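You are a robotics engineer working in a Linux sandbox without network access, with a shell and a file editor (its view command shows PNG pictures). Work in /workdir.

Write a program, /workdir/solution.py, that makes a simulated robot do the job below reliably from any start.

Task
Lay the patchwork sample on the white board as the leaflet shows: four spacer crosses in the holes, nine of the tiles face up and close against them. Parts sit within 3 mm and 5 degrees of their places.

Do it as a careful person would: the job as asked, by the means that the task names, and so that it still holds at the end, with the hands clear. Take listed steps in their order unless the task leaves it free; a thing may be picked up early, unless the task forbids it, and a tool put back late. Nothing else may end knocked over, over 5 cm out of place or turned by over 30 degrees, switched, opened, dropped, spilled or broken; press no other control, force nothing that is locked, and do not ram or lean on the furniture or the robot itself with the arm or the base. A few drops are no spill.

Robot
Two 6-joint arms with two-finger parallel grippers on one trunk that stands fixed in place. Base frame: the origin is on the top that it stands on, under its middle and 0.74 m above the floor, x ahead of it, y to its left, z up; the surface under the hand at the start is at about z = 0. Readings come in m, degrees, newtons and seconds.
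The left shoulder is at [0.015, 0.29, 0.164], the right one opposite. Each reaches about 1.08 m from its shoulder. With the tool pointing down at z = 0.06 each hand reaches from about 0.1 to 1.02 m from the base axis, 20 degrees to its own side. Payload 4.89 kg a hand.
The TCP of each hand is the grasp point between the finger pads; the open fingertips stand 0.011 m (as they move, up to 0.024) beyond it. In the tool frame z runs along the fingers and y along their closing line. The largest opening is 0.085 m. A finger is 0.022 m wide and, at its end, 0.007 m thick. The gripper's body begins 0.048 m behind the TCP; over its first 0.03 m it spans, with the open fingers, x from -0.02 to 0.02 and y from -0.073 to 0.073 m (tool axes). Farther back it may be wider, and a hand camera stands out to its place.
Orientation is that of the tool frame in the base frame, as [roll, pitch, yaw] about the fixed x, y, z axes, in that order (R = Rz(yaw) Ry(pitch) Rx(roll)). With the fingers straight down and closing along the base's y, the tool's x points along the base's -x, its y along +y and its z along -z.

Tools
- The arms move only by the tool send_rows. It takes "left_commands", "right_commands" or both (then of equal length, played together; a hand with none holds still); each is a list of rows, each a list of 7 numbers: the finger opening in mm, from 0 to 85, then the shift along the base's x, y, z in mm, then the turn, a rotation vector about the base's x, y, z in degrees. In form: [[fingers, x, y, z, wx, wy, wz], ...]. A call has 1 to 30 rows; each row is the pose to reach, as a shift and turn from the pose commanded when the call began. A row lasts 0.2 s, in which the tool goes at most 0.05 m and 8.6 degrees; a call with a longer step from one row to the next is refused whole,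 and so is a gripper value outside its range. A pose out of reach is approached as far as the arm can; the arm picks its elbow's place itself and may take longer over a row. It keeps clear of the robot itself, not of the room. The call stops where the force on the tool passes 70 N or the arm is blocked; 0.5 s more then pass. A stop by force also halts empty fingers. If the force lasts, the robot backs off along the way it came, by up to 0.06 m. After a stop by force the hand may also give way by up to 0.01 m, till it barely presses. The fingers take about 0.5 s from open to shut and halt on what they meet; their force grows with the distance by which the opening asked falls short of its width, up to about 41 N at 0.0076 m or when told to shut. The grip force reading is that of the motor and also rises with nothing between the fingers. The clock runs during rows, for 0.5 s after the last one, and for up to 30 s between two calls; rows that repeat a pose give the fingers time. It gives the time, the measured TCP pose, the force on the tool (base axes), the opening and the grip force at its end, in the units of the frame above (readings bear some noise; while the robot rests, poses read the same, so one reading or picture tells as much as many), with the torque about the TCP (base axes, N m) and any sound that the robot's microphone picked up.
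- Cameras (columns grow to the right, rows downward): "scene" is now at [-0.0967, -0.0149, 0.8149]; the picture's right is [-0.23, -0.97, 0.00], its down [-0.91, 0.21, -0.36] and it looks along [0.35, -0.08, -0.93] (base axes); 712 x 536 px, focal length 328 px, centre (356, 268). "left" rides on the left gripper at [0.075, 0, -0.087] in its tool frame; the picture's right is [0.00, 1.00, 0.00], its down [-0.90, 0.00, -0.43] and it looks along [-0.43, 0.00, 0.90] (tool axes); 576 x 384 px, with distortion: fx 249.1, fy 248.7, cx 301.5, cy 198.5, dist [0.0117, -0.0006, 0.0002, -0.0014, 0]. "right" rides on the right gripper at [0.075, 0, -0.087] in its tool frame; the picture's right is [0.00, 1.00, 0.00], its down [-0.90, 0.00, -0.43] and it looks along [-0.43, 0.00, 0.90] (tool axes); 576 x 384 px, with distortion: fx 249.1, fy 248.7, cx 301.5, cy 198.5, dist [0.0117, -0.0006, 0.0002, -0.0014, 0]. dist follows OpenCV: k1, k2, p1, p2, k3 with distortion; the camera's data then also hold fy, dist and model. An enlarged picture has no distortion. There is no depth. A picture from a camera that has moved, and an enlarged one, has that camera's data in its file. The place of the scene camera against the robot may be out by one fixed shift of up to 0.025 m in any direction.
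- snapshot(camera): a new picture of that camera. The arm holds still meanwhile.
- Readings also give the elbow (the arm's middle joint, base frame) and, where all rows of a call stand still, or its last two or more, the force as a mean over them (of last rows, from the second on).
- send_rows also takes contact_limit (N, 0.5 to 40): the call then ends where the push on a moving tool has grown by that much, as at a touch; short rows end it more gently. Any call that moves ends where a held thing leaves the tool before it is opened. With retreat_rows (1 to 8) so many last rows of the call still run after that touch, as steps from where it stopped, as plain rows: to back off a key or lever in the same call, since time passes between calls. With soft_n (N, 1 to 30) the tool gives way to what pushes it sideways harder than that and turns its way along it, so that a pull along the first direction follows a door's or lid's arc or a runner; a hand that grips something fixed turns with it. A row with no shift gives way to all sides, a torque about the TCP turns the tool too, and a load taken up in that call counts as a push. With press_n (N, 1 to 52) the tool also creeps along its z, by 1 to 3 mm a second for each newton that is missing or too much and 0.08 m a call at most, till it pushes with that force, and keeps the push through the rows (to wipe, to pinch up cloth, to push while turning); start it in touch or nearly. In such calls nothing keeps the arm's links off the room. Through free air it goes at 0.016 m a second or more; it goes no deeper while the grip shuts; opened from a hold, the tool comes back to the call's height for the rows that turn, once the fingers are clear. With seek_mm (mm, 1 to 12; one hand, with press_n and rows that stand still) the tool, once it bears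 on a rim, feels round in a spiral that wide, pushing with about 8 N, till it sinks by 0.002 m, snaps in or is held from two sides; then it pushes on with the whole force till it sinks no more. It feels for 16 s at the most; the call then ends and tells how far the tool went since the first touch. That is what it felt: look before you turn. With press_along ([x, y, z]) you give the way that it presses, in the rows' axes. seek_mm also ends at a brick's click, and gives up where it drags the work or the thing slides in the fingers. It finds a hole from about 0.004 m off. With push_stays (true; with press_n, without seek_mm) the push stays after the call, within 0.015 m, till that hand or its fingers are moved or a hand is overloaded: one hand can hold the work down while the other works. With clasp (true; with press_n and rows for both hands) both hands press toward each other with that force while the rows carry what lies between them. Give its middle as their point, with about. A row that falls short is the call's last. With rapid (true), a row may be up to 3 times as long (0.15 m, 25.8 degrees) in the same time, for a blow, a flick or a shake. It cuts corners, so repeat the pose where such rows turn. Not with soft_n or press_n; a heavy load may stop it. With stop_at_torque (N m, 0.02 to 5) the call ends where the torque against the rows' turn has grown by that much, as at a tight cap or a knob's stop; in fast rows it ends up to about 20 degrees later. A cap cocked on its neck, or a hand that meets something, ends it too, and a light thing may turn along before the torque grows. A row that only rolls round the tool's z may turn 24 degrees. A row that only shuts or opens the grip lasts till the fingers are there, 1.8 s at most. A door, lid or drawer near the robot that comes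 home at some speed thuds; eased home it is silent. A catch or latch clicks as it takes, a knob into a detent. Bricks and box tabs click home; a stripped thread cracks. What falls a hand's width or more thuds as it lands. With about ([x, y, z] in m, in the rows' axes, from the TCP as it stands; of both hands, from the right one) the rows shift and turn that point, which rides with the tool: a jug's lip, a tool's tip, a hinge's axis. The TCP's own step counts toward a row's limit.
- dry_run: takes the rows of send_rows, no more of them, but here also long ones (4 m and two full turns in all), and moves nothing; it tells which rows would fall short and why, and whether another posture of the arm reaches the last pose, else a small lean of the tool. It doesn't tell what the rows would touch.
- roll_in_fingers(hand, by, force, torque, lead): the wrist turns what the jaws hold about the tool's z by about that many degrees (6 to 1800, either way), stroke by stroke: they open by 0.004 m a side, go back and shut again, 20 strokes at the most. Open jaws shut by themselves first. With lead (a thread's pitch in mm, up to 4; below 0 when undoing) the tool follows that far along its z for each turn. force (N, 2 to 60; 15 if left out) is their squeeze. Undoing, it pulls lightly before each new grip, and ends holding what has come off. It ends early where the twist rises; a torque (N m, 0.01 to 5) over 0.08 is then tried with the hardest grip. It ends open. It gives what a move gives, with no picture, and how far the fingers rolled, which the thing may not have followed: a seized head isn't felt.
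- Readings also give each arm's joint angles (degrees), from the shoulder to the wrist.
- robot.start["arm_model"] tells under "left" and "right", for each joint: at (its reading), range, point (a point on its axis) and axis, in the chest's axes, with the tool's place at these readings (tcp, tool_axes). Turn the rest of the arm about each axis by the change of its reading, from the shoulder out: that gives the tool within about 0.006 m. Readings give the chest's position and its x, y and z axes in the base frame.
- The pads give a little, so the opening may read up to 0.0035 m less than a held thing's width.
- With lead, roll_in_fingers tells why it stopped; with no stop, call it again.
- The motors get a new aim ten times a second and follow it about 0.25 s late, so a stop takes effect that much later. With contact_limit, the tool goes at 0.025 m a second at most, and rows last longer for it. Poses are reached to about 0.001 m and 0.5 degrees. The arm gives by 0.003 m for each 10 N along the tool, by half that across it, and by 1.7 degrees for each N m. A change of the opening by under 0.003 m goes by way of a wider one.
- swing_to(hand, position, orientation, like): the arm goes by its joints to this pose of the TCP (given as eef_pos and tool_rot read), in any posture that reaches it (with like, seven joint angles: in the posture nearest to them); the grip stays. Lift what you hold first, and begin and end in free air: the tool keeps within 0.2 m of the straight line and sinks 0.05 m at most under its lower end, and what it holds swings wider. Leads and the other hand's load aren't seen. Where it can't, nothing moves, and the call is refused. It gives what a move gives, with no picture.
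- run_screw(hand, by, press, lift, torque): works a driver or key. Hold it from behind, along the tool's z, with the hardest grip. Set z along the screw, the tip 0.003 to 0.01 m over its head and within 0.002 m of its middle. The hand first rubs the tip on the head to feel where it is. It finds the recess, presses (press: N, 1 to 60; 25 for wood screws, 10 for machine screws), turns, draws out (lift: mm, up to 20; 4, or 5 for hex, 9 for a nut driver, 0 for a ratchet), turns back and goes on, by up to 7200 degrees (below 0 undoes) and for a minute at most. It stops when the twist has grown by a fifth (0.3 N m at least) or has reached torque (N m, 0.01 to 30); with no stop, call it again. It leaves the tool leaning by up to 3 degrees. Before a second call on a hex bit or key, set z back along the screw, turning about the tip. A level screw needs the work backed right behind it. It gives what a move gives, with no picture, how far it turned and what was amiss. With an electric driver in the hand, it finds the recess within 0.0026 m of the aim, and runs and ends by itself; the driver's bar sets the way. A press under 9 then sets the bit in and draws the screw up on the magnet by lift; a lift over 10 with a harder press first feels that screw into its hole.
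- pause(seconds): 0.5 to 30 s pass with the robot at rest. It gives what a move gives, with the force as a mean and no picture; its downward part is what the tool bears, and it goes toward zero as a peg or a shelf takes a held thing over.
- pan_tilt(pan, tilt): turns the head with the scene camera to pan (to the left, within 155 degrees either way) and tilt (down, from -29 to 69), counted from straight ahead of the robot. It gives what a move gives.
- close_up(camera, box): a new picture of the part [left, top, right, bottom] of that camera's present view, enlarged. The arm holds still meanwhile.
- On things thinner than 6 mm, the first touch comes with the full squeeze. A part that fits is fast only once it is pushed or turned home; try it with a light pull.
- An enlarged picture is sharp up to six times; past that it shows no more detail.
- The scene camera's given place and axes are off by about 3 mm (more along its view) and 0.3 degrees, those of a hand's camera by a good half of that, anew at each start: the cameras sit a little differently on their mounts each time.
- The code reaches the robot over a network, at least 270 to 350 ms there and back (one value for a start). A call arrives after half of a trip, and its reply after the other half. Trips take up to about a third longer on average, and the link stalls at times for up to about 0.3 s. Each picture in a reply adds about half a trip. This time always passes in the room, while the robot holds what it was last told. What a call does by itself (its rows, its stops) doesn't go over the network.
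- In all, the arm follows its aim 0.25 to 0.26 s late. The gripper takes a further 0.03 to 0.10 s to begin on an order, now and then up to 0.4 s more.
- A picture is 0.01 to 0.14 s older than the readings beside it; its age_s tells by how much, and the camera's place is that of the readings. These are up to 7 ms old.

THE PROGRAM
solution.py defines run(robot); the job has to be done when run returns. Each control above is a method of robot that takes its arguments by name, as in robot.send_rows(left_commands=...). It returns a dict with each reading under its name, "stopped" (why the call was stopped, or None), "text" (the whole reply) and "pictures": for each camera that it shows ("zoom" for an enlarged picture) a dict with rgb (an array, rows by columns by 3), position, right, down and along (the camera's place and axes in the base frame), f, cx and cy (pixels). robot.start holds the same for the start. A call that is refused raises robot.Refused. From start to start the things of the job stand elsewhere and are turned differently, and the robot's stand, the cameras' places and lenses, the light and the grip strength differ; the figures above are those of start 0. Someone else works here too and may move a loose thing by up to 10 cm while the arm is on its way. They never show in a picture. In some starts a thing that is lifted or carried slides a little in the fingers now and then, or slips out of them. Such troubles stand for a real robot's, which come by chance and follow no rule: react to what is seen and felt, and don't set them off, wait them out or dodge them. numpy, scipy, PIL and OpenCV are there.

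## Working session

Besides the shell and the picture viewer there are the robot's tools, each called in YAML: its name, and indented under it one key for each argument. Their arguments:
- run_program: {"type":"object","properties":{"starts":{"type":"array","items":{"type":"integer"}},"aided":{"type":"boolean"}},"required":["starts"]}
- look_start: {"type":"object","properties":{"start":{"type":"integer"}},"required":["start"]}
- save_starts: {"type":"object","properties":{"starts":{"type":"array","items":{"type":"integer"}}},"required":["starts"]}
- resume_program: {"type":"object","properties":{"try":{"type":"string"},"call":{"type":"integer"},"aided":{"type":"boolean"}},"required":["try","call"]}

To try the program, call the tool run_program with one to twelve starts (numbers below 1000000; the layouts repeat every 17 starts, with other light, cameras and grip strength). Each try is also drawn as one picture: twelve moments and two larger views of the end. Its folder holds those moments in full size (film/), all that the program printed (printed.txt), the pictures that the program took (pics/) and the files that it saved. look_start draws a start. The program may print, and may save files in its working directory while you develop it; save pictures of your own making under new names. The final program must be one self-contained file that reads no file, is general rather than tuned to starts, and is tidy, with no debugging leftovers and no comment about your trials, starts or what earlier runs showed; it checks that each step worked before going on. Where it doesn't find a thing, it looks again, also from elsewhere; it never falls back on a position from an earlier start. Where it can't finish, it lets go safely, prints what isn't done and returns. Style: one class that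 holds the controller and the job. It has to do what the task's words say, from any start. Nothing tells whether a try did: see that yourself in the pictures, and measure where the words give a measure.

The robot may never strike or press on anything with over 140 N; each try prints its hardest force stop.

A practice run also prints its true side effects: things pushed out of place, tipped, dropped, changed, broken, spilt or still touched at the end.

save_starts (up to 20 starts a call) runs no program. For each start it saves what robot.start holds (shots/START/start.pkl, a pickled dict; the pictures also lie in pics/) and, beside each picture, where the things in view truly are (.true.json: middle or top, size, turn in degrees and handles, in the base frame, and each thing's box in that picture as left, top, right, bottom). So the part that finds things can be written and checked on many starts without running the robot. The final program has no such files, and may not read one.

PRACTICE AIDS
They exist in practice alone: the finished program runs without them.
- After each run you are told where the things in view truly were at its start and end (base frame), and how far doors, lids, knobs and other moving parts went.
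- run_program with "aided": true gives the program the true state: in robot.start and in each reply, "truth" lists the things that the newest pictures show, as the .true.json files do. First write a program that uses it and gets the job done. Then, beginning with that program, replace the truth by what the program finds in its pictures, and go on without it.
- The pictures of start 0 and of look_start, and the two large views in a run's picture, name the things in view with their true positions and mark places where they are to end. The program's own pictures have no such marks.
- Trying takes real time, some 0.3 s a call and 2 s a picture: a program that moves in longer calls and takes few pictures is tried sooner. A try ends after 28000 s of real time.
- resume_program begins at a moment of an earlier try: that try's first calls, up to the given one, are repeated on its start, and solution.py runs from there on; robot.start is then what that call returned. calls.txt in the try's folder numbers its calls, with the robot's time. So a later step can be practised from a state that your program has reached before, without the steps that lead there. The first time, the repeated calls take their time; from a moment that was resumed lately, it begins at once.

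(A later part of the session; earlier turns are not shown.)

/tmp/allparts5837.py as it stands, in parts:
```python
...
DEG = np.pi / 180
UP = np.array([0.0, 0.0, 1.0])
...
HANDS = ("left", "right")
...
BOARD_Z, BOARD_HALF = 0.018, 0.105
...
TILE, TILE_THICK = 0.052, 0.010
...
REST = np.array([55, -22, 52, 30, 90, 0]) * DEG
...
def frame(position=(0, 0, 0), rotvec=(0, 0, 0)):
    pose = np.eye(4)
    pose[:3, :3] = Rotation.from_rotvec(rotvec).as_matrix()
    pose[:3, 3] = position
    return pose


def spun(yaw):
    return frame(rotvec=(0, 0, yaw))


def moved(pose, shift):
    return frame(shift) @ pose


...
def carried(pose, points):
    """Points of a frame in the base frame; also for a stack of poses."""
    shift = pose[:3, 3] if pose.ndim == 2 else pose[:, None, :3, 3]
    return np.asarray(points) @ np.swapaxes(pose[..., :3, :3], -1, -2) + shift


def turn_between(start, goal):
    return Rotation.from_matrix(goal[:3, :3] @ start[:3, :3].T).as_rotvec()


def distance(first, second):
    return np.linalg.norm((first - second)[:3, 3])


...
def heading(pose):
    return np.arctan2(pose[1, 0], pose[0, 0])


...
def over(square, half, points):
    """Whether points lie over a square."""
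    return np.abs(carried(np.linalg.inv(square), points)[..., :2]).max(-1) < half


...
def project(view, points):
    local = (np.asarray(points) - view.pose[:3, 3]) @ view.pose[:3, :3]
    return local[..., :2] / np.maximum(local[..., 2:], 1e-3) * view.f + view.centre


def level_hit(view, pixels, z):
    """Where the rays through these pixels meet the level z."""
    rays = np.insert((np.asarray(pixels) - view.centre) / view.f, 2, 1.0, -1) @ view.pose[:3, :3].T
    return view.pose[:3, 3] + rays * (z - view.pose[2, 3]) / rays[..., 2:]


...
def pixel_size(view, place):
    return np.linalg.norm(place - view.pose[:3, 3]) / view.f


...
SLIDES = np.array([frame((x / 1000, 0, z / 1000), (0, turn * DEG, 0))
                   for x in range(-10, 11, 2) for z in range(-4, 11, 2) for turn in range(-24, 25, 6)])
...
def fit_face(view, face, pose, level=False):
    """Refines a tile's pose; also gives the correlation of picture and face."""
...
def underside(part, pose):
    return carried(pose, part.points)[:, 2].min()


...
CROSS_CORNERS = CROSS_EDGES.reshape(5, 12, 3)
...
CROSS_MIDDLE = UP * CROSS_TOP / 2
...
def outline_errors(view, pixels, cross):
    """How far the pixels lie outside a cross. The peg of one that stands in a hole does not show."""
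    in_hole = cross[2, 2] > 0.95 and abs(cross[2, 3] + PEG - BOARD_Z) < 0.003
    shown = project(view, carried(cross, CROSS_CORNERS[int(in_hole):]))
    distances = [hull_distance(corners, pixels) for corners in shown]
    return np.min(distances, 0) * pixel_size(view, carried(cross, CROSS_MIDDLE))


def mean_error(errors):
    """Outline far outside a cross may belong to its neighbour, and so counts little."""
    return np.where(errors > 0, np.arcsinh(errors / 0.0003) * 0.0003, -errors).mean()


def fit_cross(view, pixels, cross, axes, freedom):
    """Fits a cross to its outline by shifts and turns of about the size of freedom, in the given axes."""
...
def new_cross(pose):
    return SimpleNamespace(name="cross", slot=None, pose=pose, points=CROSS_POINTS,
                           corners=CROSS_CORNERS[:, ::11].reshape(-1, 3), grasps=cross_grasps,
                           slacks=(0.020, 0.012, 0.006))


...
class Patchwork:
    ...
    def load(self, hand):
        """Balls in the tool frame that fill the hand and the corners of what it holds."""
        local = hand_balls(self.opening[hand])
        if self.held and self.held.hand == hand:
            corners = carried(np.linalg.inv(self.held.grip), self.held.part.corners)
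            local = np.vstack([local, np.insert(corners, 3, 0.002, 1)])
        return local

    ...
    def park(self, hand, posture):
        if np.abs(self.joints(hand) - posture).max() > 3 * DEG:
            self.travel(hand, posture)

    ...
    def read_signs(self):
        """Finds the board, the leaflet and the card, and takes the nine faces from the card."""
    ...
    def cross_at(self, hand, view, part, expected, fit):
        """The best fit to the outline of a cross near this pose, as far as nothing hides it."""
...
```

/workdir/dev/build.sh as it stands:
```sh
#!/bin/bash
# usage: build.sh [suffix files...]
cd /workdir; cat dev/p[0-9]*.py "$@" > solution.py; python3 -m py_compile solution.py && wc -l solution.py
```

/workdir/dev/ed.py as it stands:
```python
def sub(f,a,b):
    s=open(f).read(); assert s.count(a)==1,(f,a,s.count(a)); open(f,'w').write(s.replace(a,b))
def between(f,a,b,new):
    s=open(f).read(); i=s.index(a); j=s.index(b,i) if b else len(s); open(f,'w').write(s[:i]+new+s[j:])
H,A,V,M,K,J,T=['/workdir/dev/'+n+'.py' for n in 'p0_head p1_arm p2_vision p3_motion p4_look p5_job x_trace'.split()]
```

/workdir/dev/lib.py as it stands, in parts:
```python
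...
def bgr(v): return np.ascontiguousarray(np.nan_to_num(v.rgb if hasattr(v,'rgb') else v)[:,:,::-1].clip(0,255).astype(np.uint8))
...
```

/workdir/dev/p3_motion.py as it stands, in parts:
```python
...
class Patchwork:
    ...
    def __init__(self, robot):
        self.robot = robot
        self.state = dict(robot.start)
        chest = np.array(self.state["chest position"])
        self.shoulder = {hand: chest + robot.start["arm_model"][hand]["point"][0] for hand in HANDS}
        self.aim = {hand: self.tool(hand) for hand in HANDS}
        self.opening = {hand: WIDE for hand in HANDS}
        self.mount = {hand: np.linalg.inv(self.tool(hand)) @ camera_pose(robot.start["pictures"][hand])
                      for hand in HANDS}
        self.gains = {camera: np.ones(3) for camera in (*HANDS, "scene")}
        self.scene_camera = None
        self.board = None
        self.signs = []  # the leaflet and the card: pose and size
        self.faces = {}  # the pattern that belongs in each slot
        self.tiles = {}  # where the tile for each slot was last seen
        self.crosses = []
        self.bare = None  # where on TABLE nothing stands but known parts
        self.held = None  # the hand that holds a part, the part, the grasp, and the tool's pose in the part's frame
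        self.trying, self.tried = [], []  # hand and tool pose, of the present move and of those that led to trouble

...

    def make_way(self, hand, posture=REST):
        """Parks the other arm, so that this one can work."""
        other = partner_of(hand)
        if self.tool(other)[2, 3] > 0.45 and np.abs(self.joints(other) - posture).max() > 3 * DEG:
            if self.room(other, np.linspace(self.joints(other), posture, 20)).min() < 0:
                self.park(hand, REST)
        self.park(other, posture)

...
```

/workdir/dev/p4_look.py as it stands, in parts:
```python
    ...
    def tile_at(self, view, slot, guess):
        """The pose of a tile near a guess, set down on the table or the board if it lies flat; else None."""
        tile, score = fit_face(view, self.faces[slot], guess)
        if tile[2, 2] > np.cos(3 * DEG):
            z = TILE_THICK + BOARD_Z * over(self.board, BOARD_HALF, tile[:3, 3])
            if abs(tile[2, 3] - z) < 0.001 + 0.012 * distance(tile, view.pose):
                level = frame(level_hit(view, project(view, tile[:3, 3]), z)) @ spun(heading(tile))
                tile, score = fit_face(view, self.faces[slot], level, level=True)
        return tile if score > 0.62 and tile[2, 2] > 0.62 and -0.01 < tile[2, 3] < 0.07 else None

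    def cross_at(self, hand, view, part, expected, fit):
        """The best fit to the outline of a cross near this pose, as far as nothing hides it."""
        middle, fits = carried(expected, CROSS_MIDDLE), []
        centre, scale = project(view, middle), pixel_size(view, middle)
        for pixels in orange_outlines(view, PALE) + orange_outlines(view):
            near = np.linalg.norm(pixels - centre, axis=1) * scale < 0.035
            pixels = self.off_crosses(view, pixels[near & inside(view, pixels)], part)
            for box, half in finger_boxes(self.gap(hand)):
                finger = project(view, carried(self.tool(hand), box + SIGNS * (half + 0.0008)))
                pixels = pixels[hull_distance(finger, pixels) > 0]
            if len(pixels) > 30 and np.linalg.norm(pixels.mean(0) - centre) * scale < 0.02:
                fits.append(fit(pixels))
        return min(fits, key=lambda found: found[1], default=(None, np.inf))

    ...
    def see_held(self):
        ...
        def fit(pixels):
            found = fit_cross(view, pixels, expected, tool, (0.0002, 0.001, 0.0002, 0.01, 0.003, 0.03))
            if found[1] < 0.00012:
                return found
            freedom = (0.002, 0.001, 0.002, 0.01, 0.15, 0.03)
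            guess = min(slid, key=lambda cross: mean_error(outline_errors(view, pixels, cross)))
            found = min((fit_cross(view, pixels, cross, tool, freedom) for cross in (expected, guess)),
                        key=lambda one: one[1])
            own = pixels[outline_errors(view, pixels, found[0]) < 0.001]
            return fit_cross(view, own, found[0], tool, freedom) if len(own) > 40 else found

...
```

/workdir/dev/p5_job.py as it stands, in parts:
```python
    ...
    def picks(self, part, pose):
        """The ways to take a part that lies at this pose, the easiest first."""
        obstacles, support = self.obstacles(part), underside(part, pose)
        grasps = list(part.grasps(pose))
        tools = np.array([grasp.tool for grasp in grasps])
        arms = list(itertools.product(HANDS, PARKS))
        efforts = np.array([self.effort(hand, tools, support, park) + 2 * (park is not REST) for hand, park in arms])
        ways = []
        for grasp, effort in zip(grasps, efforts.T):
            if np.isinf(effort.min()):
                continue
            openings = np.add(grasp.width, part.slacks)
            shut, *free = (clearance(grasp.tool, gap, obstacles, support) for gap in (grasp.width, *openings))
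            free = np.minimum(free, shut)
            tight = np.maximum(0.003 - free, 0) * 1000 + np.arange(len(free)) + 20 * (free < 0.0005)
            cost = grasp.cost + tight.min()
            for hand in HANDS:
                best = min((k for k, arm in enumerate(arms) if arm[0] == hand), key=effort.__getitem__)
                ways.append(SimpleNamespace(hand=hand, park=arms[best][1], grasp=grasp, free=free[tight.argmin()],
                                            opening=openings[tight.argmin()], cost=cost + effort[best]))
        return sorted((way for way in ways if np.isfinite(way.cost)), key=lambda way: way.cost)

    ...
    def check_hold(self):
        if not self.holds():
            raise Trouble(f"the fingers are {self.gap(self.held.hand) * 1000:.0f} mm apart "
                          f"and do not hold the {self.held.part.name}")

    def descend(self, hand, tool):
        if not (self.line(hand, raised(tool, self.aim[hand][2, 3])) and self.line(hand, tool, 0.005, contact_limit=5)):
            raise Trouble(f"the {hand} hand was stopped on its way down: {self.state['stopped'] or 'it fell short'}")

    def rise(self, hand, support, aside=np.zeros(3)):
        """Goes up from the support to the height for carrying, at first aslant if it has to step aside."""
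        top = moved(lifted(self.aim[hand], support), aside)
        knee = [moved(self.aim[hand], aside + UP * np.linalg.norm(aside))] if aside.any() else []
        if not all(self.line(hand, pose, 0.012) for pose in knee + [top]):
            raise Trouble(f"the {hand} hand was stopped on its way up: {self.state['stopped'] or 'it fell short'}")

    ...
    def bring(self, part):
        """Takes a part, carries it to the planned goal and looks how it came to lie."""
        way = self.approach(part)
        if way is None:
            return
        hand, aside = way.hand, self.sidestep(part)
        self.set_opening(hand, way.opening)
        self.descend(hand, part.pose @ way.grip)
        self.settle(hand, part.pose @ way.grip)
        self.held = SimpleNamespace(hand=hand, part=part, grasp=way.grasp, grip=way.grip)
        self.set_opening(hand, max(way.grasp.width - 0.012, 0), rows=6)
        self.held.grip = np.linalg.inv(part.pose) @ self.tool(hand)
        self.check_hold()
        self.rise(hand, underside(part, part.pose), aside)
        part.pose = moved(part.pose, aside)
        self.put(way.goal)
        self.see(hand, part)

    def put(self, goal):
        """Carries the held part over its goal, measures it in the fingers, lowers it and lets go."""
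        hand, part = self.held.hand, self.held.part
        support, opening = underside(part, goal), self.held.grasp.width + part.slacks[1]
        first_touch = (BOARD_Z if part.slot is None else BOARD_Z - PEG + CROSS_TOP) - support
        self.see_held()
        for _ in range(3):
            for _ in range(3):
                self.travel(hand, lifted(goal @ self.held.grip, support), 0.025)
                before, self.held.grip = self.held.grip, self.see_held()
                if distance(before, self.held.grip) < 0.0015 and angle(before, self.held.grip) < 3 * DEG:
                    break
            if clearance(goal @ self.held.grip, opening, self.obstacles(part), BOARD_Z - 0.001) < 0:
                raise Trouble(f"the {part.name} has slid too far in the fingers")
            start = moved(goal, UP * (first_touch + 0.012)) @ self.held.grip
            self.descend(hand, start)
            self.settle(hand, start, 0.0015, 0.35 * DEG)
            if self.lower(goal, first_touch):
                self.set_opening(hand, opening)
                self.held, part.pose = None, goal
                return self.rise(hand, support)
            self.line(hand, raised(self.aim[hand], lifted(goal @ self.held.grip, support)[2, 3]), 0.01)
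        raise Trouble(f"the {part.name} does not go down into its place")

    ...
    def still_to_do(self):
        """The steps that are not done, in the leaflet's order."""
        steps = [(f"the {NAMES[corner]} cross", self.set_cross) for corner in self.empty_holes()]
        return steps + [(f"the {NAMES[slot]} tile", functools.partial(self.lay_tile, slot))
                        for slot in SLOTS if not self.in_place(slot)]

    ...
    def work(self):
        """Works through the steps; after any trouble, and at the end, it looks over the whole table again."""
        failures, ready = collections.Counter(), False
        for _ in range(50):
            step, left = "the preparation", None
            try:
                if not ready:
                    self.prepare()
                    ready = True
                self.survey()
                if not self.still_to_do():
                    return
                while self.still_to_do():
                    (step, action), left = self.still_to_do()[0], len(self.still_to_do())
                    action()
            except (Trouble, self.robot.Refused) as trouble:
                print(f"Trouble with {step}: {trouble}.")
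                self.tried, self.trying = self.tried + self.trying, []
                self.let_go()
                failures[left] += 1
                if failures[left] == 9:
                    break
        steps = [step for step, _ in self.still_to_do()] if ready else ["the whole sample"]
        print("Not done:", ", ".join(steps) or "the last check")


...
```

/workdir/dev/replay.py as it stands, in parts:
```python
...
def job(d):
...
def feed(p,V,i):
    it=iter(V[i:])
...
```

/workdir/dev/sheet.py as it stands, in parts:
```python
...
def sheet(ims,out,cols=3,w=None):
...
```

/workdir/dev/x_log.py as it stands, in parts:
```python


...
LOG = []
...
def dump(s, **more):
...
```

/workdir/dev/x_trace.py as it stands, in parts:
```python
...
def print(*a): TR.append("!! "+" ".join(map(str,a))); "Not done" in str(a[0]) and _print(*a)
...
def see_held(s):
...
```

```bash
cd /workdir; grep -n -B8 -A8 '!!' runs/016_start35/trace.txt | cut -c1-220 | sed -n 1,70p
```

```text
23- 244.7 #106 settle [-0.0, -0.7, -0.1] [-0.1, -0.3, 0.1]
24- 257.2 #114 lower True off [0.2, -0.1, -0.0] [-0.1, -0.3, 0.1]
25- 263.2 #118 see v31 cross [348.0, -77.7, 9.0] tilt 0.0 change [0.1, 0.2, -0.0] [0.0, 0.0, -0.1]
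26- 263.2 #118 plan cross at [360.7, -223.7, -0.0] right park 55 lean 0.0 w 12 open 32 free 21.5 cost 0.8 goal [-28.0, 28.0, -9.0] cpu 2.5
27- 263.2 #118 plan cross at [282.4, -368.7, -0.0] right park 55 lean 15.0 w 12 open 32 free 49.1 cost 2.0 goal [-28.0, 28.0, -9.0] cpu 1.0
28- 263.2 #118 plan cross at [360.7, -223.7, -0.0] right park 55 lean 0.0 w 12 open 32 free 21.5 cost 0.8 goal [-28.0, 28.0, -9.0] cpu 2.3
29- 280.7 #122 see v32 cross [360.7, -223.7, -0.0] tilt 0.0 change [-0.1, -0.1, 0.0] [0.0, 0.0, -0.0]
30- 290.1 #124 settle [-0.3, 0.1, -0.4] [0.1, 0.2, 0.1]
31:!! Trouble with the far left cross: the cross does not sit in the fingers as expected.
32- 305.7 #132 send NOT REACHED right {'contact_limit': 5} stopped in row 14 (right hand): the force on the tool changed by as much as was asked; the commanded pose now lies on the row's line, as far along as the tool go
33- 315.2 #142 survey tiles 9 crosses [([291.9, -78.1, 26.5], (0.0)), ([348.0, -77.7, 26.5], (0.0)), ([360.9, -223.7, 17.5], (0.0)), ([282.4, -368.7, 17.5], (0.0))] misfits [] cpu 10.7
34- 315.2 #142 plan cross at [360.9, -223.7, -0.0] right park 55 lean 0.0 w 12 open 32 free 12.6 cost 1.6 goal [28.0, 28.0, -9.0] cpu 2.2
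35- 315.2 #142 plan cross at [282.4, -368.7, -0.0] left park 55 lean 0.0 w 12 open 32 free 48.0 cost 2.4 goal [-28.0, 28.0, -9.0] cpu 1.2
36- 315.2 #142 plan cross at [360.9, -223.7, -0.0] right park 55 lean 0.0 w 12 open 32 free 12.6 cost 1.6 goal [28.0, 28.0, -9.0] cpu 2.1
37- 343.2 #146 see v41 cross [360.7, -223.6, 0.0] tilt 0.0 change [-0.2, 0.1, 0.0] [0.0, 0.0, 0.3]
38- 353.1 #148 settle [-0.2, 0.3, -0.0] [-0.2, 0.1, -0.0]
39- 359.7 #152 held v42 [0.1, 0.1, -0.1] [0.5, -0.0, -0.5] gap 0.0115 F [0.21, -0.07, 0.11]
--
50- 428.2 #184 settle [0.3, -0.5, -1.3] [-0.2, -0.1, -0.1]
51- 440.8 #192 lower True off [0.2, 0.4, -0.2] [-0.2, 0.1, -0.1]
52- 446.9 #196 see v48 cross [292.1, -21.4, 9.0] tilt 0.0 change [0.2, 0.5, -0.0] [0.0, 0.0, -0.1]
53- 446.9 #196 plan middle tile at [329.1, 241.3, 10.0] left park 55 lean 0.0 w 52 open 64 free 9.0 cost 1.4 goal [0.0, 0.0, 10.0] cpu 1.2
54- 465.5 #201 see v49 middle tile [329.3, 241.2, 10.0] tilt 0.0 change [0.2, -0.2, 0.0] [0.0, 0.0, 0.0]
55- 473.2 #204 settle [0.3, -0.1, -0.2] [0.1, -0.1, 0.3]
56- 479.5 #208 held v50 [0.4, -0.0, 0.1] [0.0, -0.0, -0.2] gap 0.0521 F [-0.22, 0.07, -0.4]
57- 482.7 #209 send NOT REACHED left {} stopped in row 7 (left hand): the held thing left the tool; the commanded pose is now the measured one off [6.5, 167.1, -1.0] [0.2, -0.2, 41.9] force [-0.1, -0.4, 0.3]
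58:!! Trouble with the middle tile: the left arm did not get through: stopped in row 7 (left hand): the held thing left the tool; the commanded pose is now the measured one.
59- 490.9 #219 survey tiles 9 crosses [([291.9, -78.1, 26.5], (0.0)), ([348.0, -77.7, 26.5], (0.0)), ([347.9, -22.0, 26.5], (0.0)), ([292.1, -21.4, 26.5], (0.0))] misfits [] cpu 8.8
60- 490.9 #219 plan middle tile at [293.2, 142.8, 17.4] left park 55 lean 13.9 w 52 open 64 free 15.7 cost 1.5 goal [0.0, 0.0, 10.0] cpu 2.0
61- 513.2 #223 see v58 middle tile [293.8, 142.9, 16.2] tilt 14.0 change [0.7, 0.1, -1.2] [-0.1, -0.1, -0.1]
62- 518.9 #225 settle [0.4, 0.0, -0.2] [0.1, 0.0, 0.2]
63- 525.3 #229 held v59 [0.4, 0.1, 0.2] [-0.2, 0.2, -0.2] gap 0.0522 F [-0.01, -0.08, -0.8]
64- 528.2 #230 send NOT REACHED left {} stopped in row 5 (left hand): the held thing left the tool; the commanded pose is now the measured one off [-19.4, 115.5, 4.7] [-0.6, -8.3, -8.5] force [0.2, 0.4, -0.4]
65:!! Trouble with the middle tile: the left arm did not get through: stopped in row 5 (left hand): the held thing left the tool; the commanded pose is now the measured one.
66- 536.6 #240 survey tiles 9 crosses [([291.9, -78.1, 26.5], (0.0)), ([348.0, -77.7, 26.5], (0.0)), ([347.9, -22.0, 26.5], (0.0)), ([292.1, -21.4, 26.5], (0.0))] misfits [] cpu 8.9
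67- 536.6 #240 plan middle tile at [289.8, 97.2, 17.1] left park 55 lean 23.1 w 52 open 64 free 4.3 cost 4.4 goal [0.0, 0.0, 10.0] cpu 2.6
68- 560.5 #244 see v67 middle tile [290.8, 97.3, 15.1] tilt 11.4 change [1.0, 0.2, -2.0] [-0.4, -0.1, -0.1]
69- 568.1 #247 settle [-0.0, -0.1, -0.1] [-0.0, 0.1, 0.1]
70- 574.5 #251 held v68 [0.8, -0.1, 1.8] [-0.1, -3.9, -0.2] gap 0.0521 F [-0.16, 0.14, -0.38]
71- 579.1 #254 held v69 [0.8, -0.1, 1.8] [-0.0, -3.8, -0.1] gap 0.0521 F [0.17, 0.12, -0.55]
72- 582.7 #257 held v70 [0.0, 0.0, 0.0] [0.0, 0.0, -0.0] gap 0.0521 F [-0.32, 0.24, -0.76]
73- 588.5 #260 settle [-0.1, -0.3, 0.3] [0.1, 0.1, -0.0]
```

```bash
cd /workdir; ls -la runs/016_start39/log.pkl runs/016_start35/log.pkl; cat dev/reheld.py; cat dev/v.py; cd dev; OMP_NUM_THREADS=1 python3 v.py ../runs/016_start35 /tmp/a.png 32 33 42 2>&1 | tail -3; grep -n -B8 -A4 'slid too far' ../runs/016_start45/trace.txt | cut -c1-220
```

```text
-rw-r--r-- 1 agent agent  99141063 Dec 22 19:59 runs/016_start35/log.pkl
-rw-r--r-- 1 agent agent 488434705 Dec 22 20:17 runs/016_start39/log.pkl
from replay import *
for d in sys.argv[1:]:
    p,V,tr=job(d); E=[]
    for i,v in enumerate(V):
        if 'see_held' in v.by and v.gap<0.02:
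            g=getattr(v,'grip',getattr(V[i-1],'grip',None))
            if g is None:
                g=[w.grip for w in V if hasattr(w,'grip') and w.gap<.02 and abs(-w.grip[2,2]-np.cos(47*DEG))<.05]
                if not g: continue
                g=g[0]
            c=new_cross(np.eye(4)); p.crosses=[c]+[new_cross(seat_pose(p.board,k)) for k in CORNERS if np.mean(sample(v,redness(v.rgb),carried(seat_pose(p.board,k),HANDLE))>PALE)>.9 and np.linalg.norm(project(v,carried(seat_pose(p.board,k),CROSS_MIDDLE))-(288,192))>150]
            feed(p,V,i); p.held=SimpleNamespace(hand='right',part=c,grip=g,grasp=Grasp(None,v.gap,0,True))
            ca=Patchwork.cross_at; R=[]
            def ca2(*a): R.append(ca(p,*a)); return R[-1]
            p.cross_at=ca2
            try: p.held.grip=p.see_held(); ok=distance(g,p.held.grip)<.0015 and angle(g,p.held.grip)<3*DEG
            except Trouble as e: ok=None
            a,b=np.linalg.inv(g),np.linalg.inv(p.held.grip); E.append(R[0][1])
            if not ok or R[0][1]>.00015: print(d[5:],i,ok,f'{R[0][1]*1000:.2f}',np.round((b-a)[:3,3]*1000,1),np.round(turn_between(a,b)/DEG,1),'' if hasattr(v,'grip') else 'WAS BAD','first'*(not hasattr(V[i-1],'grip')),flush=True)
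import sys
sys.path.insert(0,'/workdir/dev')
from lib import *
L=load(sys.argv[1]+'/log.pkl'); ids=[int(a) for a in sys.argv[3:]]
ims=[]
for i in ids:
    im=bgr(L['views'][i]); cv2.putText(im,str(i),(10,30),0,1,(255,0,0),2); ims.append(im)
sheet(ims,sys.argv[2],min(4,len(ims)),400)
27- 290.9 #114 see v36 cross [437.1, -416.7, 12.4] tilt 78.7 change [16.5, -37.5, -13.1] [53.2, 9.5, 120.4]
28- 290.9 #114 plan cross at [437.1, -416.7, 12.4] right park 55 lean 42.0 w 12 open 32 free 4.5 cost 2.0 goal [28.0, 28.0, -9.0] cpu 1.7
29- 303.3 #118 see v37 cross [437.2, -417.0, 12.4] tilt 78.7 change [0.1, -0.2, 0.0] [0.0, 0.0, -0.1]
30- 320.6 #125 settle [-0.3, 0.0, -0.1] [-0.0, 0.0, -0.4]
31- 327.1 #129 held v38 [0.3, 0.6, 0.0] [-0.3, -0.0, 0.4] gap 0.0117 F [0.19, -0.36, -0.03]
32- 335.9 #133 held v39 [8.9, -4.2, -19.0] [-0.0, 27.0, -0.6] gap 0.0111 F [-0.19, 0.0, 0.14]
33- 345.3 #136 held v40 [-4.5, 4.8, 12.4] [-0.2, -23.3, -1.7] gap 0.0111 F [0.07, 0.06, -0.08]
34- 349.9 #139 held v41 [-0.3, 0.0, 0.6] [3.5, -0.9, 1.2] gap 0.0111 F [-0.33, -0.19, 0.09]
35:!! Trouble with the far left cross: the cross has slid too far in the fingers.
36- 359.2 #141 send NOT REACHED right {} stopped in row 17 (right hand): the held thing left the tool; the commanded pose is now the measured one off [-32.2, 74.3, 3.7] [-1.0, -27.3, -16.3] force [-0.1, 0.5, -0.2]
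37- 367.7 #151 survey tiles 9 crosses [([241.9, -78.1, 26.5], (0.0)), ([422.6, -108.2, 17.5], (0.0)), ([427.8, -191.2, 17.5], (0.0)), ([242.5, -363.2, 9.0], (78.7))] misfits [] cpu 11.2
38- 367.7 #151 plan cross at [422.6, -108.2, -0.0] right park 55 lean 0.0 w 12 open 32 free 30.5 cost 1.7 goal [-28.0, 28.0, -9.0] cpu 2.0
39- 367.7 #151 plan cross at [427.8, -191.2, -0.0] right park 55 lean 0.0 w 12 open 32 free 31.5 cost 1.6 goal [-28.0, 28.0, -9.0] cpu 1.9
```

View /tmp/a.png

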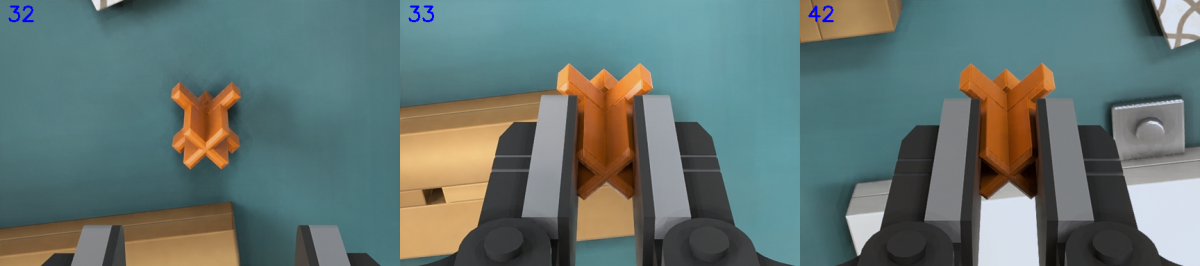

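```bash
cd /workdir/dev; OMP_NUM_THREADS=1 python3 v.py ../runs/016_start45 /tmp/b.png 38 39 40 41 2>&1 | tail -3
```

```text
(no output)
```

View /tmp/b.png

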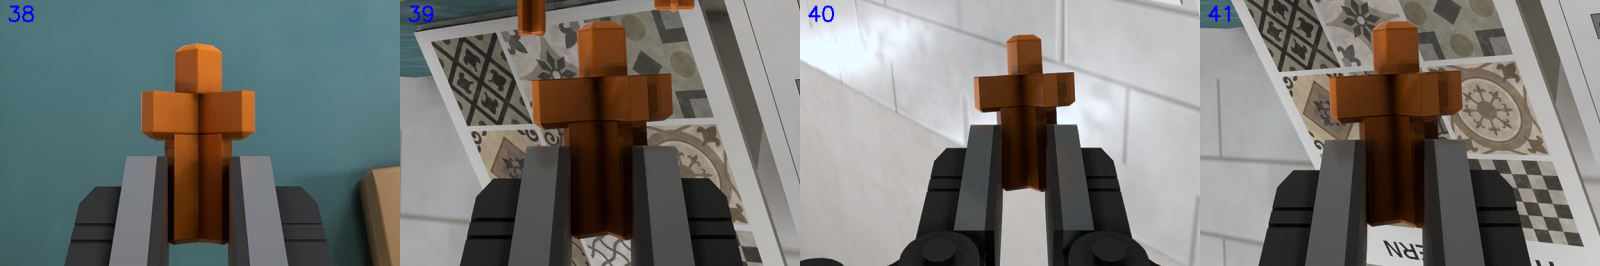

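```bash
cd /workdir/dev; mkdir -p bak016; cp p*.py bak016/; cat > /tmp/e.py <<'EOF'
from ed import *
between(K,'''        tile, score = fit_face(view, self.faces[slot], guess)
        if tile[2, 2] > np.cos(3''','''        return tile if score > 0.62''','''        tile, score = fit_face(view, self.faces[slot], guess)
        if tile[2, 2] > np.cos(8 * DEG):
            z = TILE_THICK + BOARD_Z * over(self.board, BOARD_HALF, tile[:3, 3])
            close = tile[2, 2] > np.cos(3 * DEG) and abs(tile[2, 3] - z) < 0.001 + 0.012 * distance(tile, view.pose)
            level = frame(level_hit(view, project(view, tile[:3, 3]), z)) @ spun(heading(tile))
            level, level_score = fit_face(view, self.faces[slot], level, level=True)
            if close or level_score > score:
                tile, score = level, level_score
''')
sub(J,'''        self.see_held()
        for _ in range(3):
            for _ in range(3):''','''        for _ in range(3):
            for _ in range(3):''')
sub(J,'''        self.rise(hand, underside(part, part.pose), aside)
        part.pose = moved(part.pose, aside)
''','''        self.rise(hand, underside(part, part.pose), aside)
        part.pose = moved(part.pose, aside)
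        self.check_hold()
''')
sub(J,'''    def descend(self, hand, tool):
''','''    def descend(self, hand, tool):
        self.touched = True
''')
sub(J,'''        for hand in HANDS:
            self.park(hand, REST)
        self.read_signs()''','''        self.rest()
        self.read_signs()''')
sub(K,'''        for hand in HANDS:
            self.park(hand, REST)
        close =''','''        self.rest()
        self.touched = False
        close =''')
sub(J,'''                if not self.still_to_do():
                    return
                while''','''                while''')
sub(J,'''                    action()
''','''                    action()
                if not self.touched:
                    return self.rest()
''')
sub(M,'''    def make_way(self''','''    def rest(self):
        for hand in HANDS:
            self.park(hand, REST)

    def make_way(self''')
sub(M,'''        self.held = None  #''','''        self.touched = False  # whether a hand has come down to the parts since the last survey
        self.held = None  #''')
EOF
PYTHONPATH=. python3 /tmp/e.py; cd ..; dev/build.sh dev/x_log.py dev/x_trace.py; cat dev/lib.py | head -30; grep -n "not self.touched" -B14 -A12 dev/p5_job.py
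```

```text
1584 solution.py
import glob,pickle,json,time,sys
open('/tmp/allparts%d.py'%__import__('os').getpid()+'','w').write(''.join(open(_f).read() for _f in sorted(glob.glob('/workdir/dev/p[0-9]*.py')))); exec(compile(open('/tmp/allparts%d.py'%__import__('os').getpid()+'').read(),'/tmp/allparts%d.py'%__import__('os').getpid()+'','exec'))
sys.path.insert(0,'/workdir/dev'); from sheet import sheet
np.set_printoptions(precision=4,suppress=True,linewidth=170)
def mkview(p,fix=np.eye(4)):
    T=frame(p['position'],Rotation.from_matrix(np.array([p['right'],p['down'],p['along']]).T).as_rotvec())
    return SimpleNamespace(rgb=p['rgb'].astype(np.float32),pose=fix@T,f=p['f'],centre=np.array([p['cx'],p['cy']])-.5)
def bgr(v): return np.ascontiguousarray(np.nan_to_num(v.rgb if hasattr(v,'rgb') else v)[:,:,::-1].clip(0,255).astype(np.uint8))
def draw_outline(im,v,outline,pose,col=(0,0,255)):
    for x,y,a,b,_ in outline:
        P=project(v,carried(pose,[(x+a,y+b,0),(x+a,y-b,0),(x-a,y-b,0),(x-a,y+b,0)]))
        cv2.polylines(im,[np.round(P*16).astype(np.int32)],True,col,1,cv2.LINE_AA,4)
def truth(s):
    o={}
    for l in open('/workdir/view/all.txt'): pass
    return o
def load(f):
    L=pickle.load(open(f,'rb'))
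    L['views']=[SimpleNamespace(**{**v,'rgb':v['rgb'].astype(np.float32)}) for v in L['views']]
    L['job']=SimpleNamespace(**L['job']); return L
def truth(s):
    import re
    t=open('/workdir/view/all.txt').read().split('--- ')[1+s%17]; o=[]
    for l in t.splitlines()[1:]:
        m=re.match(r'\s*(.*?) (\[.*?\]) (\[.*?\]) (\S+) (\S+)',l)
        if m: o.append((m[1],np.array(eval(m[2])),float(m[4]),float(m[5])))
    return o
NAME={(1,1):'chequered',(1,0):'trellis',(1,-1):'petal',(0,1):'wheel',(0,0):'daisy',(0,-1):'diamond',(-1,1):'square',(-1,0):'star',(-1,-1):'lattice'}
345-
346-    def work(self):
347-        """Works through the steps; after any trouble, and at the end, it looks over the whole table again."""
348-        failures, ready = collections.Counter(), False
349-        for _ in range(50):
350-            step, left = "the preparation", None
351-            try:
352-                if not ready:
353-                    self.prepare()
354-                    ready = True
355-                self.survey()
356-                while self.still_to_do():
357-                    (step, action), left = self.still_to_do()[0], len(self.still_to_do())
358-                    action()
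359:                if not self.touched:
360-                    return self.rest()
361-            except (Trouble, self.robot.Refused) as trouble:
362-                print(f"Trouble with {step}: {trouble}.")
363-                self.tried, self.trying = self.tried + self.trying, []
364-                self.let_go()
365-                failures[left] += 1
366-                if failures[left] == 9:
367-                    break
368-        steps = [step for step, _ in self.still_to_do()] if ready else ["the whole sample"]
369-        print("Not done:", ", ".join(steps) or "the last check")
370-
371-
```

```bash
cd /workdir; for s in 39 42; do python3 - <<EOF
import pickle
f='runs/016_start$s/log.pkl'; L=pickle.load(open(f,'rb')); L['views']=L['views'][:110]; pickle.dump(L,open(f,'wb'))
EOF
done; df -h . | tail -1; cd dev; (OMP_NUM_THREADS=1 timeout 550 python3 replay.py ../runs/016_start39 ../runs/016_start42 > /tmp/r1.txt 2>&1 &  OMP_NUM_THREADS=1 timeout 550 python3 replay.py ../runs/015_start20 ../runs/016_start35 > /tmp/r2.txt 2>&1; wait); cut -c1-260 /tmp/r1.txt /tmp/r2.txt
```

```text
/dev/vda        252G  7.3G   74G   9% /
ns/016_start39 17 tiles 9 [] crosses [307, -212, 18, 0] [387, -190, 18, 0] [351, -462, 17, 0] [448, -405, 17, 0] 16s
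ns/016_start39 85 tiles 9 [] crosses [245, -78, 26, 0] S S S 9s
ns/016_start39 93 tiles 9 [] crosses S S S [244, -78, 26, 0] 4s
ns/016_start39 101 tiles 9 [] crosses S S S [245, -78, 26, 0] 4s
Traceback (most recent call last):
  File "/workdir/dev/replay.py", line 30, in <module>
    for d in sys.argv[1:]: surveys(d)
                           ~~~~~~~^^^
  File "/workdir/dev/replay.py", line 25, in surveys
    feed(p,V,i); t=time.time(); p.survey()
                                ~~~~~~~~^^
  File "/tmp/allparts5951.py", line 962, in survey
    views = [self.look("scene", middle + lattice(0.21, 0.235, 0.005)) for middle in middles]
             ~~~~~~~~~^^^^^^^^^^^^^^^^^^^^^^^^^^^^^^^^^^^^^^^^^^^^^^^
  File "/workdir/dev/replay.py", line 16, in look
    v=next(it); return v
StopIteration
ns/015_start20 17 tiles 9 [] crosses [351, -221, 9, 101] [486, -234, 17, 0] [352, -269, 9, 101] [419, -327, 26, 0] 14s
ns/015_start20 28 tiles 9 [] crosses [350, -219, 9, 101] [486, -234, 17, 0] [352, -269, 9, 101] [419, -327, 26, 0] 14s
ns/015_start20 39 tiles 9 [] crosses [349, -219, 9, 101] [486, -234, 17, 0] [352, -269, 9, 101] [419, -327, 26, 0] 12s
ns/015_start20 48 tiles 9 [] crosses [348, -220, 9, 101] [486, -234, 17, 0] [352, -269, 9, 101] [419, -327, 26, 0] 11s
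ns/015_start20 61 tiles 9 [] crosses S [486, -234, 17, 0] [307, -293, 9, 101] [419, -327, 26, 0] 11s
ns/015_start20 73 tiles 9 [] crosses S [247, -70, 27, 101] [486, -234, 17, 0] [419, -327, 26, 0] 11s
ns/015_start20 103 tiles 9 [('wheel', [306, 56, 36], 33)] crosses S S S S 16s
ns/016_start35 17 tiles 9 [] crosses [361, -224, 17, 0] [282, -369, 17, 0] [322, -458, 17, 0] [375, -277, 17, 0] 11s
ns/016_start35 34 tiles 9 [] crosses S S [361, -224, 17, 0] [282, -369, 17, 0] 11s
ns/016_start35 51 tiles 9 [('daisy', [293, 143, 17], 14)] crosses S S S S 10s
ns/016_start35 60 tiles 9 [('daisy', [290, 97, 17], 11)] crosses S S S S 8s
ns/016_start35 112 tiles 9 [] crosses S S S S 4s
```

```bash
cd /workdir/dev; cat > /tmp/t2.py <<'EOF'
import sys; sys.path.insert(0,'/workdir/dev')
from replay import *
p,V,tr=job('../runs/016_start45')
g=V[38].grip; ims=[]
for i in (38,39,40,41):
    v=V[i]; c=new_cross(np.eye(4)); p.crosses=[c]; feed(p,V,i)
    tool=v.tool; expected=tool@np.linalg.inv(g)
    pads=tool @ frame(UP * 0.017); slid = pads @ SLIDES @ np.linalg.inv(pads) @ expected
    for fr in [(0.0002, 0.001, 0.0002, 0.01, 0.003, 0.03),(0.002, 0.001, 0.002, 0.01, 0.15, 0.03),(0.002, 0.001, 0.002, 0.1, 0.15, 0.1)]:
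        def fit(pixels):
            guess = min(slid, key=lambda cross: mean_error(outline_errors(v, pixels, cross)))
            return min((fit_cross(v,pixels,x,tool,fr) for x in (expected,guess)),key=lambda o:o[1])
        pose,e=p.cross_at('right',v,c,expected,fit)
        a,b=np.linalg.inv(tool)@expected,np.linalg.inv(tool)@pose
        print(i,fr[3:],round(e*1000,3),np.round((carried(b,CROSS_MIDDLE)-carried(a,CROSS_MIDDLE))*1000,1),np.round(turn_between(a,b)/DEG,1))
        im=bgr(v)
        for cs in project(v,carried(pose,CROSS_CORNERS)): cv2.polylines(im,[cv2.convexHull(np.round(cs*16).astype(np.int32))],True,(255,0,0),1,cv2.LINE_AA,4)
        ims.append(im)
sheet(ims[3:],'/tmp/a.png',3,450)
EOF
OMP_NUM_THREADS=1 python3 /tmp/t2.py
```

```text
38 (0.01, 0.003, 0.03) 0.058 [0.2 0.5 0.1] [-0.3 -0.   0.4]
38 (0.01, 0.15, 0.03) 0.039 [ 0.6  0.5 -0.6] [-0.3 -0.5  0.4]
38 (0.1, 0.15, 0.1) 0.036 [ 0.6  0.5 -0.6] [-0.7 -0.5  0.1]
39 (0.01, 0.003, 0.03) 0.207 [ 4.7 -4.2 -8.5] [ 0.9 24.  -3.8]
39 (0.01, 0.15, 0.03) 0.095 [  5.   -4.2 -10.8] [-0.1 25.  -0.4]
39 (0.1, 0.15, 0.1) 0.042 [ 2.   1.2 -2. ] [-15.5   5.5 -10.6]
40 (0.01, 0.003, 0.03) 0.314 [ 1.5  1.  -0.9] [-0.   5.9 -1.4]
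40 (0.01, 0.15, 0.03) 0.293 [ 2.4  1.  -2.6] [ 0.   4.2 -1.6]
40 (0.1, 0.15, 0.1) 0.048 [ 2.1  1.2 -2.1] [-15.    5.6 -10.1]
41 (0.01, 0.003, 0.03) 0.297 [ 1.8  1.1 -1.4] [-0.9  5.7 -2.3]
41 (0.01, 0.15, 0.03) 0.306 [ 3.4  1.3 -4.6] [ 0.3  3.5 -2.2]
41 (0.1, 0.15, 0.1) 0.063 [ 2.   1.2 -1.8] [-16.6   6.1 -10.9]
```

View /tmp/a.png

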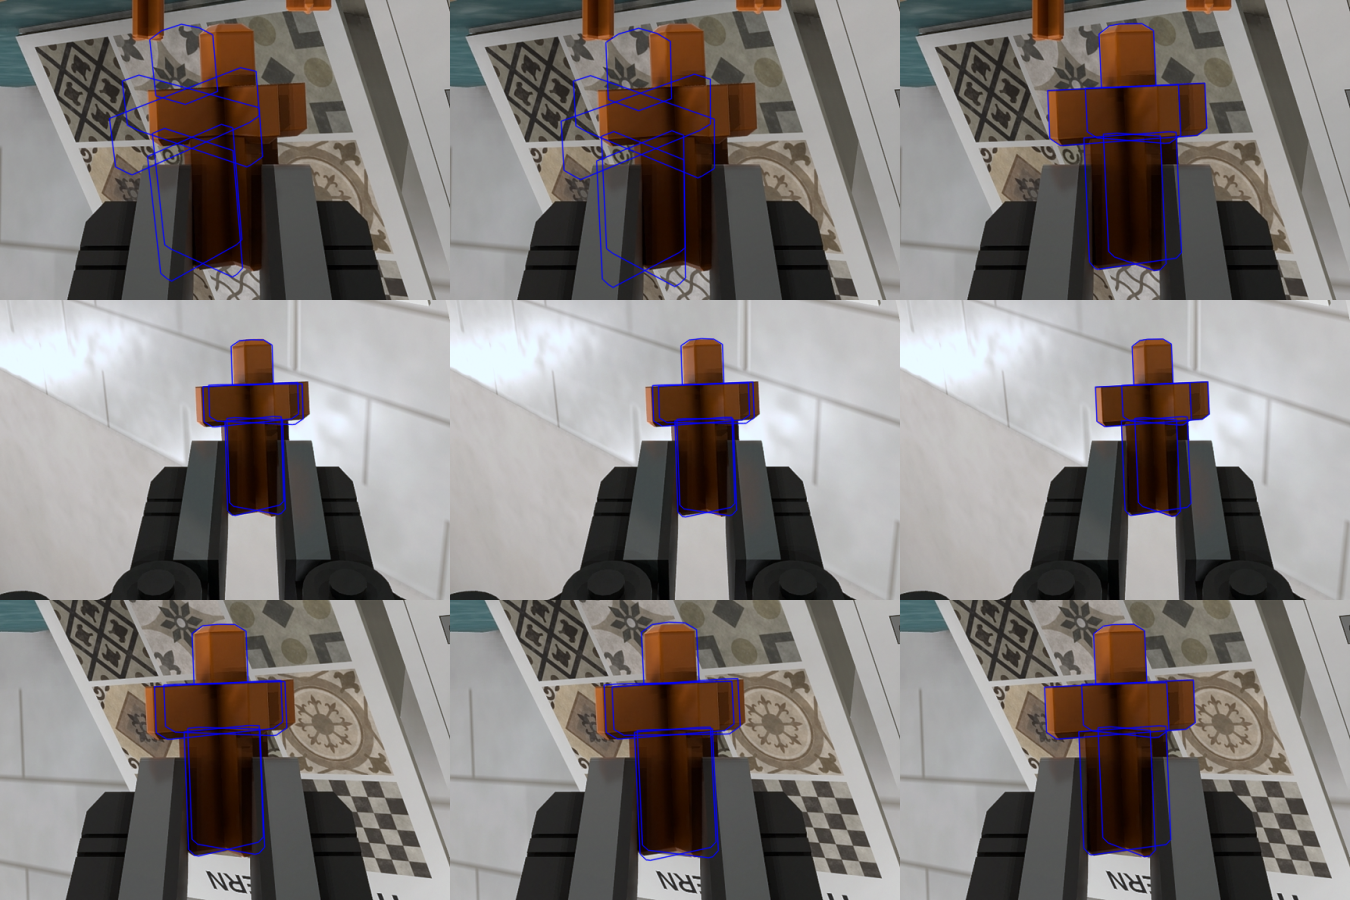

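```bash
cd /workdir/dev; R="../runs/016_start34 ../runs/016_start35 ../runs/016_start36 ../runs/016_start37 ../runs/016_start39 ../runs/016_start42"; S="../runs/016_start43 ../runs/016_start45 ../runs/016_start46 ../runs/016_start48 ../runs/016_start49 ../runs/016_start50"
export OMP_NUM_THREADS=1
python3 reheld.py $R > /tmp/o1.txt 2>&1 & python3 reheld.py $S > /tmp/o2.txt 2>&1; wait
cat > /tmp/e.py <<'EOF'
from ed import *
sub(K,'freedom = (0.002, 0.001, 0.002, 0.01, 0.15, 0.03)','freedom = (0.002, 0.001, 0.002, 0.1, 0.15, 0.1)')
EOF
PYTHONPATH=. python3 /tmp/e.py
python3 reheld.py $R > /tmp/n1.txt 2>&1 & python3 reheld.py $S > /tmp/n2.txt 2>&1; wait
echo OLD; cat /tmp/o1.txt /tmp/o2.txt; echo NEW; cat /tmp/n1.txt /tmp/n2.txt
```

```text
OLD
ns/016_start35 29 False 0.20 [-0.9  0.   2.4] [ 0.3  0.5 -0.2]  first
ns/016_start35 33 None 0.41 [0. 0. 0.] [0. 0. 0.]  first
ns/016_start37 26 False 0.06 [ 1.2 -0.1 -1.3] [ 0.6 -0.5  0.3]  
ns/016_start37 35 True 0.15 [-0.4 -0.2  0.7] [-0.4 -0.8  0.1]  first
ns/016_start39 29 True 0.16 [ 0.7  0.3 -1. ] [-0.6  0.2  0.3]  first
ns/016_start43 42 False 0.06 [ 0.9  0.  -1.3] [ 0.5 -0.2 -0.6]  first
ns/016_start45 39 False 0.04 [  7.3  -4.5 -18.2] [-0.1 24.9 -0.3]  
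ns/016_start45 40 False 0.31 [-4.6  4.8 12.6] [ -0.3 -23.2  -1.6]  
ns/016_start45 41 False 0.23 [-0.3  0.   0.6] [ 3.3 -0.9  1.2]  
ns/016_start49 28 True 0.23 [-0.   0.2  0.8] [ 0.2 -0.6  1. ]  
ns/016_start49 48 False 0.23 [-0.3 -0.6 -4.4] [ 0.3 -2.9 -0.2]  
ns/016_start49 49 True 0.20 [-1.1 -0.   0.2] [ 0.2 -2.2 -0.2]  
NEW
ns/016_start35 29 False 0.20 [-0.9 -0.   2.4] [ 0.4  0.5 -0.1]  first
ns/016_start35 33 None 0.41 [0. 0. 0.] [0. 0. 0.]  first
ns/016_start37 26 False 0.06 [ 1.2 -0.1 -1.3] [ 0.6 -0.5  0.3]  
ns/016_start37 35 True 0.15 [-0.4 -0.2  0.7] [-0.5 -0.8 -0. ]  first
ns/016_start39 29 True 0.17 [ 0.7  0.4 -1. ] [-0.9  0.2  0.1]  first
ns/016_start43 42 False 0.05 [ 0.9 -0.  -1.3] [ 0.7 -0.2 -0.3]  first
ns/016_start45 39 False 0.04 [  6.7  -3.9 -18.3] [-8.2 25.5 -3.6]  
ns/016_start45 40 False 0.27 [-6.4  5.  15.8] [ 16.6 -29.4   7.9]  
ns/016_start45 41 False 0.07 [-2.1  0.   4.2] [-17.2   2.8  -8.3]  
ns/016_start49 28 True 0.23 [-0.   0.2  0.8] [ 0.3 -0.6  1. ]  
ns/016_start49 48 False 0.23 [-0.3 -0.6 -4.3] [ 0.3 -2.9 -0.1]  
ns/016_start49 49 True 0.20 [-1.1 -0.   0.2] [ 0.2 -2.1 -0.2]  
```

```bash
cd /workdir/dev; cat > /tmp/t3.py <<'EOF'
import sys; sys.path.insert(0,'/workdir/dev')
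from replay import *
p,V,tr=job('../runs/016_start45')
g=V[38].grip
for i in (38,39,40,41):
    v=V[i]; c=new_cross(np.eye(4)); p.crosses=[c]; feed(p,V,i)
    tool=v.tool; expected=tool@np.linalg.inv(g)
    pads=tool @ frame(UP * 0.017); slid = pads @ SLIDES @ np.linalg.inv(pads) @ expected
    def fit(pixels):
        guess = min(slid, key=lambda cross: mean_error(outline_errors(v, pixels, cross)))
        r= min((fit_cross(v,pixels,x,tool,(0.002, 0.001, 0.002, 0.1, 0.15, 0.1)) for x in (expected,guess)),key=lambda o:o[1])
        print(i,len(pixels),pixels.min(0),pixels.max(0),np.round(np.ptp(pixels,axis=0)*pixel_size(v,carried(expected,CROSS_MIDDLE))*1000),round(r[1]*1000,3))
        return r
    p.cross_at('right',v,c,expected,fit)
EOF
OMP_NUM_THREADS=1 python3 /tmp/t3.py; grep -n "freedom = " p4_look.py
```

```text
38 154 [203.75  62.25] [366.25 351.25] [20. 36.] 0.036
38 154 [204.75  63.75] [365.25 350.75] [20. 36.] 0.052
39 210 [141.75 217.25] [142.75 219.75] [0. 0.] 0.088
39 2226 [188.25  28.75] [392.25 346.25] [24. 37.] 0.042
39 2296 [190.25  31.25] [391.25 345.25] [23. 36.] 0.064
40 139 [250.25  49.75] [394.75 276.25] [23. 37.] 0.048
40 154 [256.25  50.75] [394.25 275.25] [22. 36.] 0.289
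41 1441 [184.25  30.25] [377.75 328.25] [24. 37.] 0.063
41 1475 [186.25  31.25] [376.25 327.25] [23. 36.] 0.068
223:            freedom = (0.002, 0.001, 0.002, 0.1, 0.15, 0.1)
```

```bash
cd /workdir/dev; export OMP_NUM_THREADS=1; cat > /tmp/e.py <<'EOF'
from ed import *
sub(K,'''            if len(pixels) > 30 and np.linalg.norm(pixels.mean(0) - centre) * scale < 0.02:
''','''            large = len(pixels) > 30 and np.ptp(pixels, axis=0).max() * scale > 0.01
            if large and np.linalg.norm(pixels.mean(0) - centre) * scale < 0.02:
''')
EOF
PYTHONPATH=. python3 /tmp/e.py
R="../runs/016_start34 ../runs/016_start35 ../runs/016_start36 ../runs/016_start37 ../runs/016_start39 ../runs/016_start42"; S="../runs/016_start43 ../runs/016_start45 ../runs/016_start46 ../runs/016_start48 ../runs/016_start49 ../runs/016_start50"
python3 reheld.py $R > /tmp/n1.txt 2>&1 & python3 reheld.py $S > /tmp/n2.txt 2>&1; wait
cat /tmp/n1.txt /tmp/n2.txt; cd ..; dev/build.sh dev/x_log.py dev/x_trace.py; python3 -c "import solution"
```

```text
ns/016_start35 29 False 0.20 [-0.9 -0.   2.4] [ 0.4  0.5 -0.1]  first
ns/016_start35 33 None 0.41 [0. 0. 0.] [0. 0. 0.]  first
ns/016_start37 26 False 0.06 [ 1.2 -0.1 -1.3] [ 0.6 -0.5  0.3]  
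ns/016_start37 35 True 0.15 [-0.4 -0.2  0.7] [-0.5 -0.8 -0. ]  first
ns/016_start39 29 True 0.17 [ 0.7  0.4 -1. ] [-0.9  0.2  0.1]  first
ns/016_start43 42 False 0.05 [ 0.9 -0.  -1.3] [ 0.7 -0.2 -0.3]  first
ns/016_start45 39 False 0.04 [ 2.7  0.6 -3.4] [-15.6   5.5 -10.6]  
ns/016_start45 40 False 0.27 [-6.4  5.  15.8] [ 16.6 -29.4   7.9]  
ns/016_start45 41 False 0.07 [-2.1  0.   4.2] [-17.2   2.8  -8.3]  
ns/016_start49 28 True 0.23 [-0.   0.2  0.8] [ 0.3 -0.6  1. ]  
ns/016_start49 48 False 0.23 [-0.3 -0.6 -4.3] [ 0.3 -2.9 -0.1]  
ns/016_start49 49 True 0.20 [-1.1 -0.   0.2] [ 0.2 -2.1 -0.2]  
1585 solution.py
```

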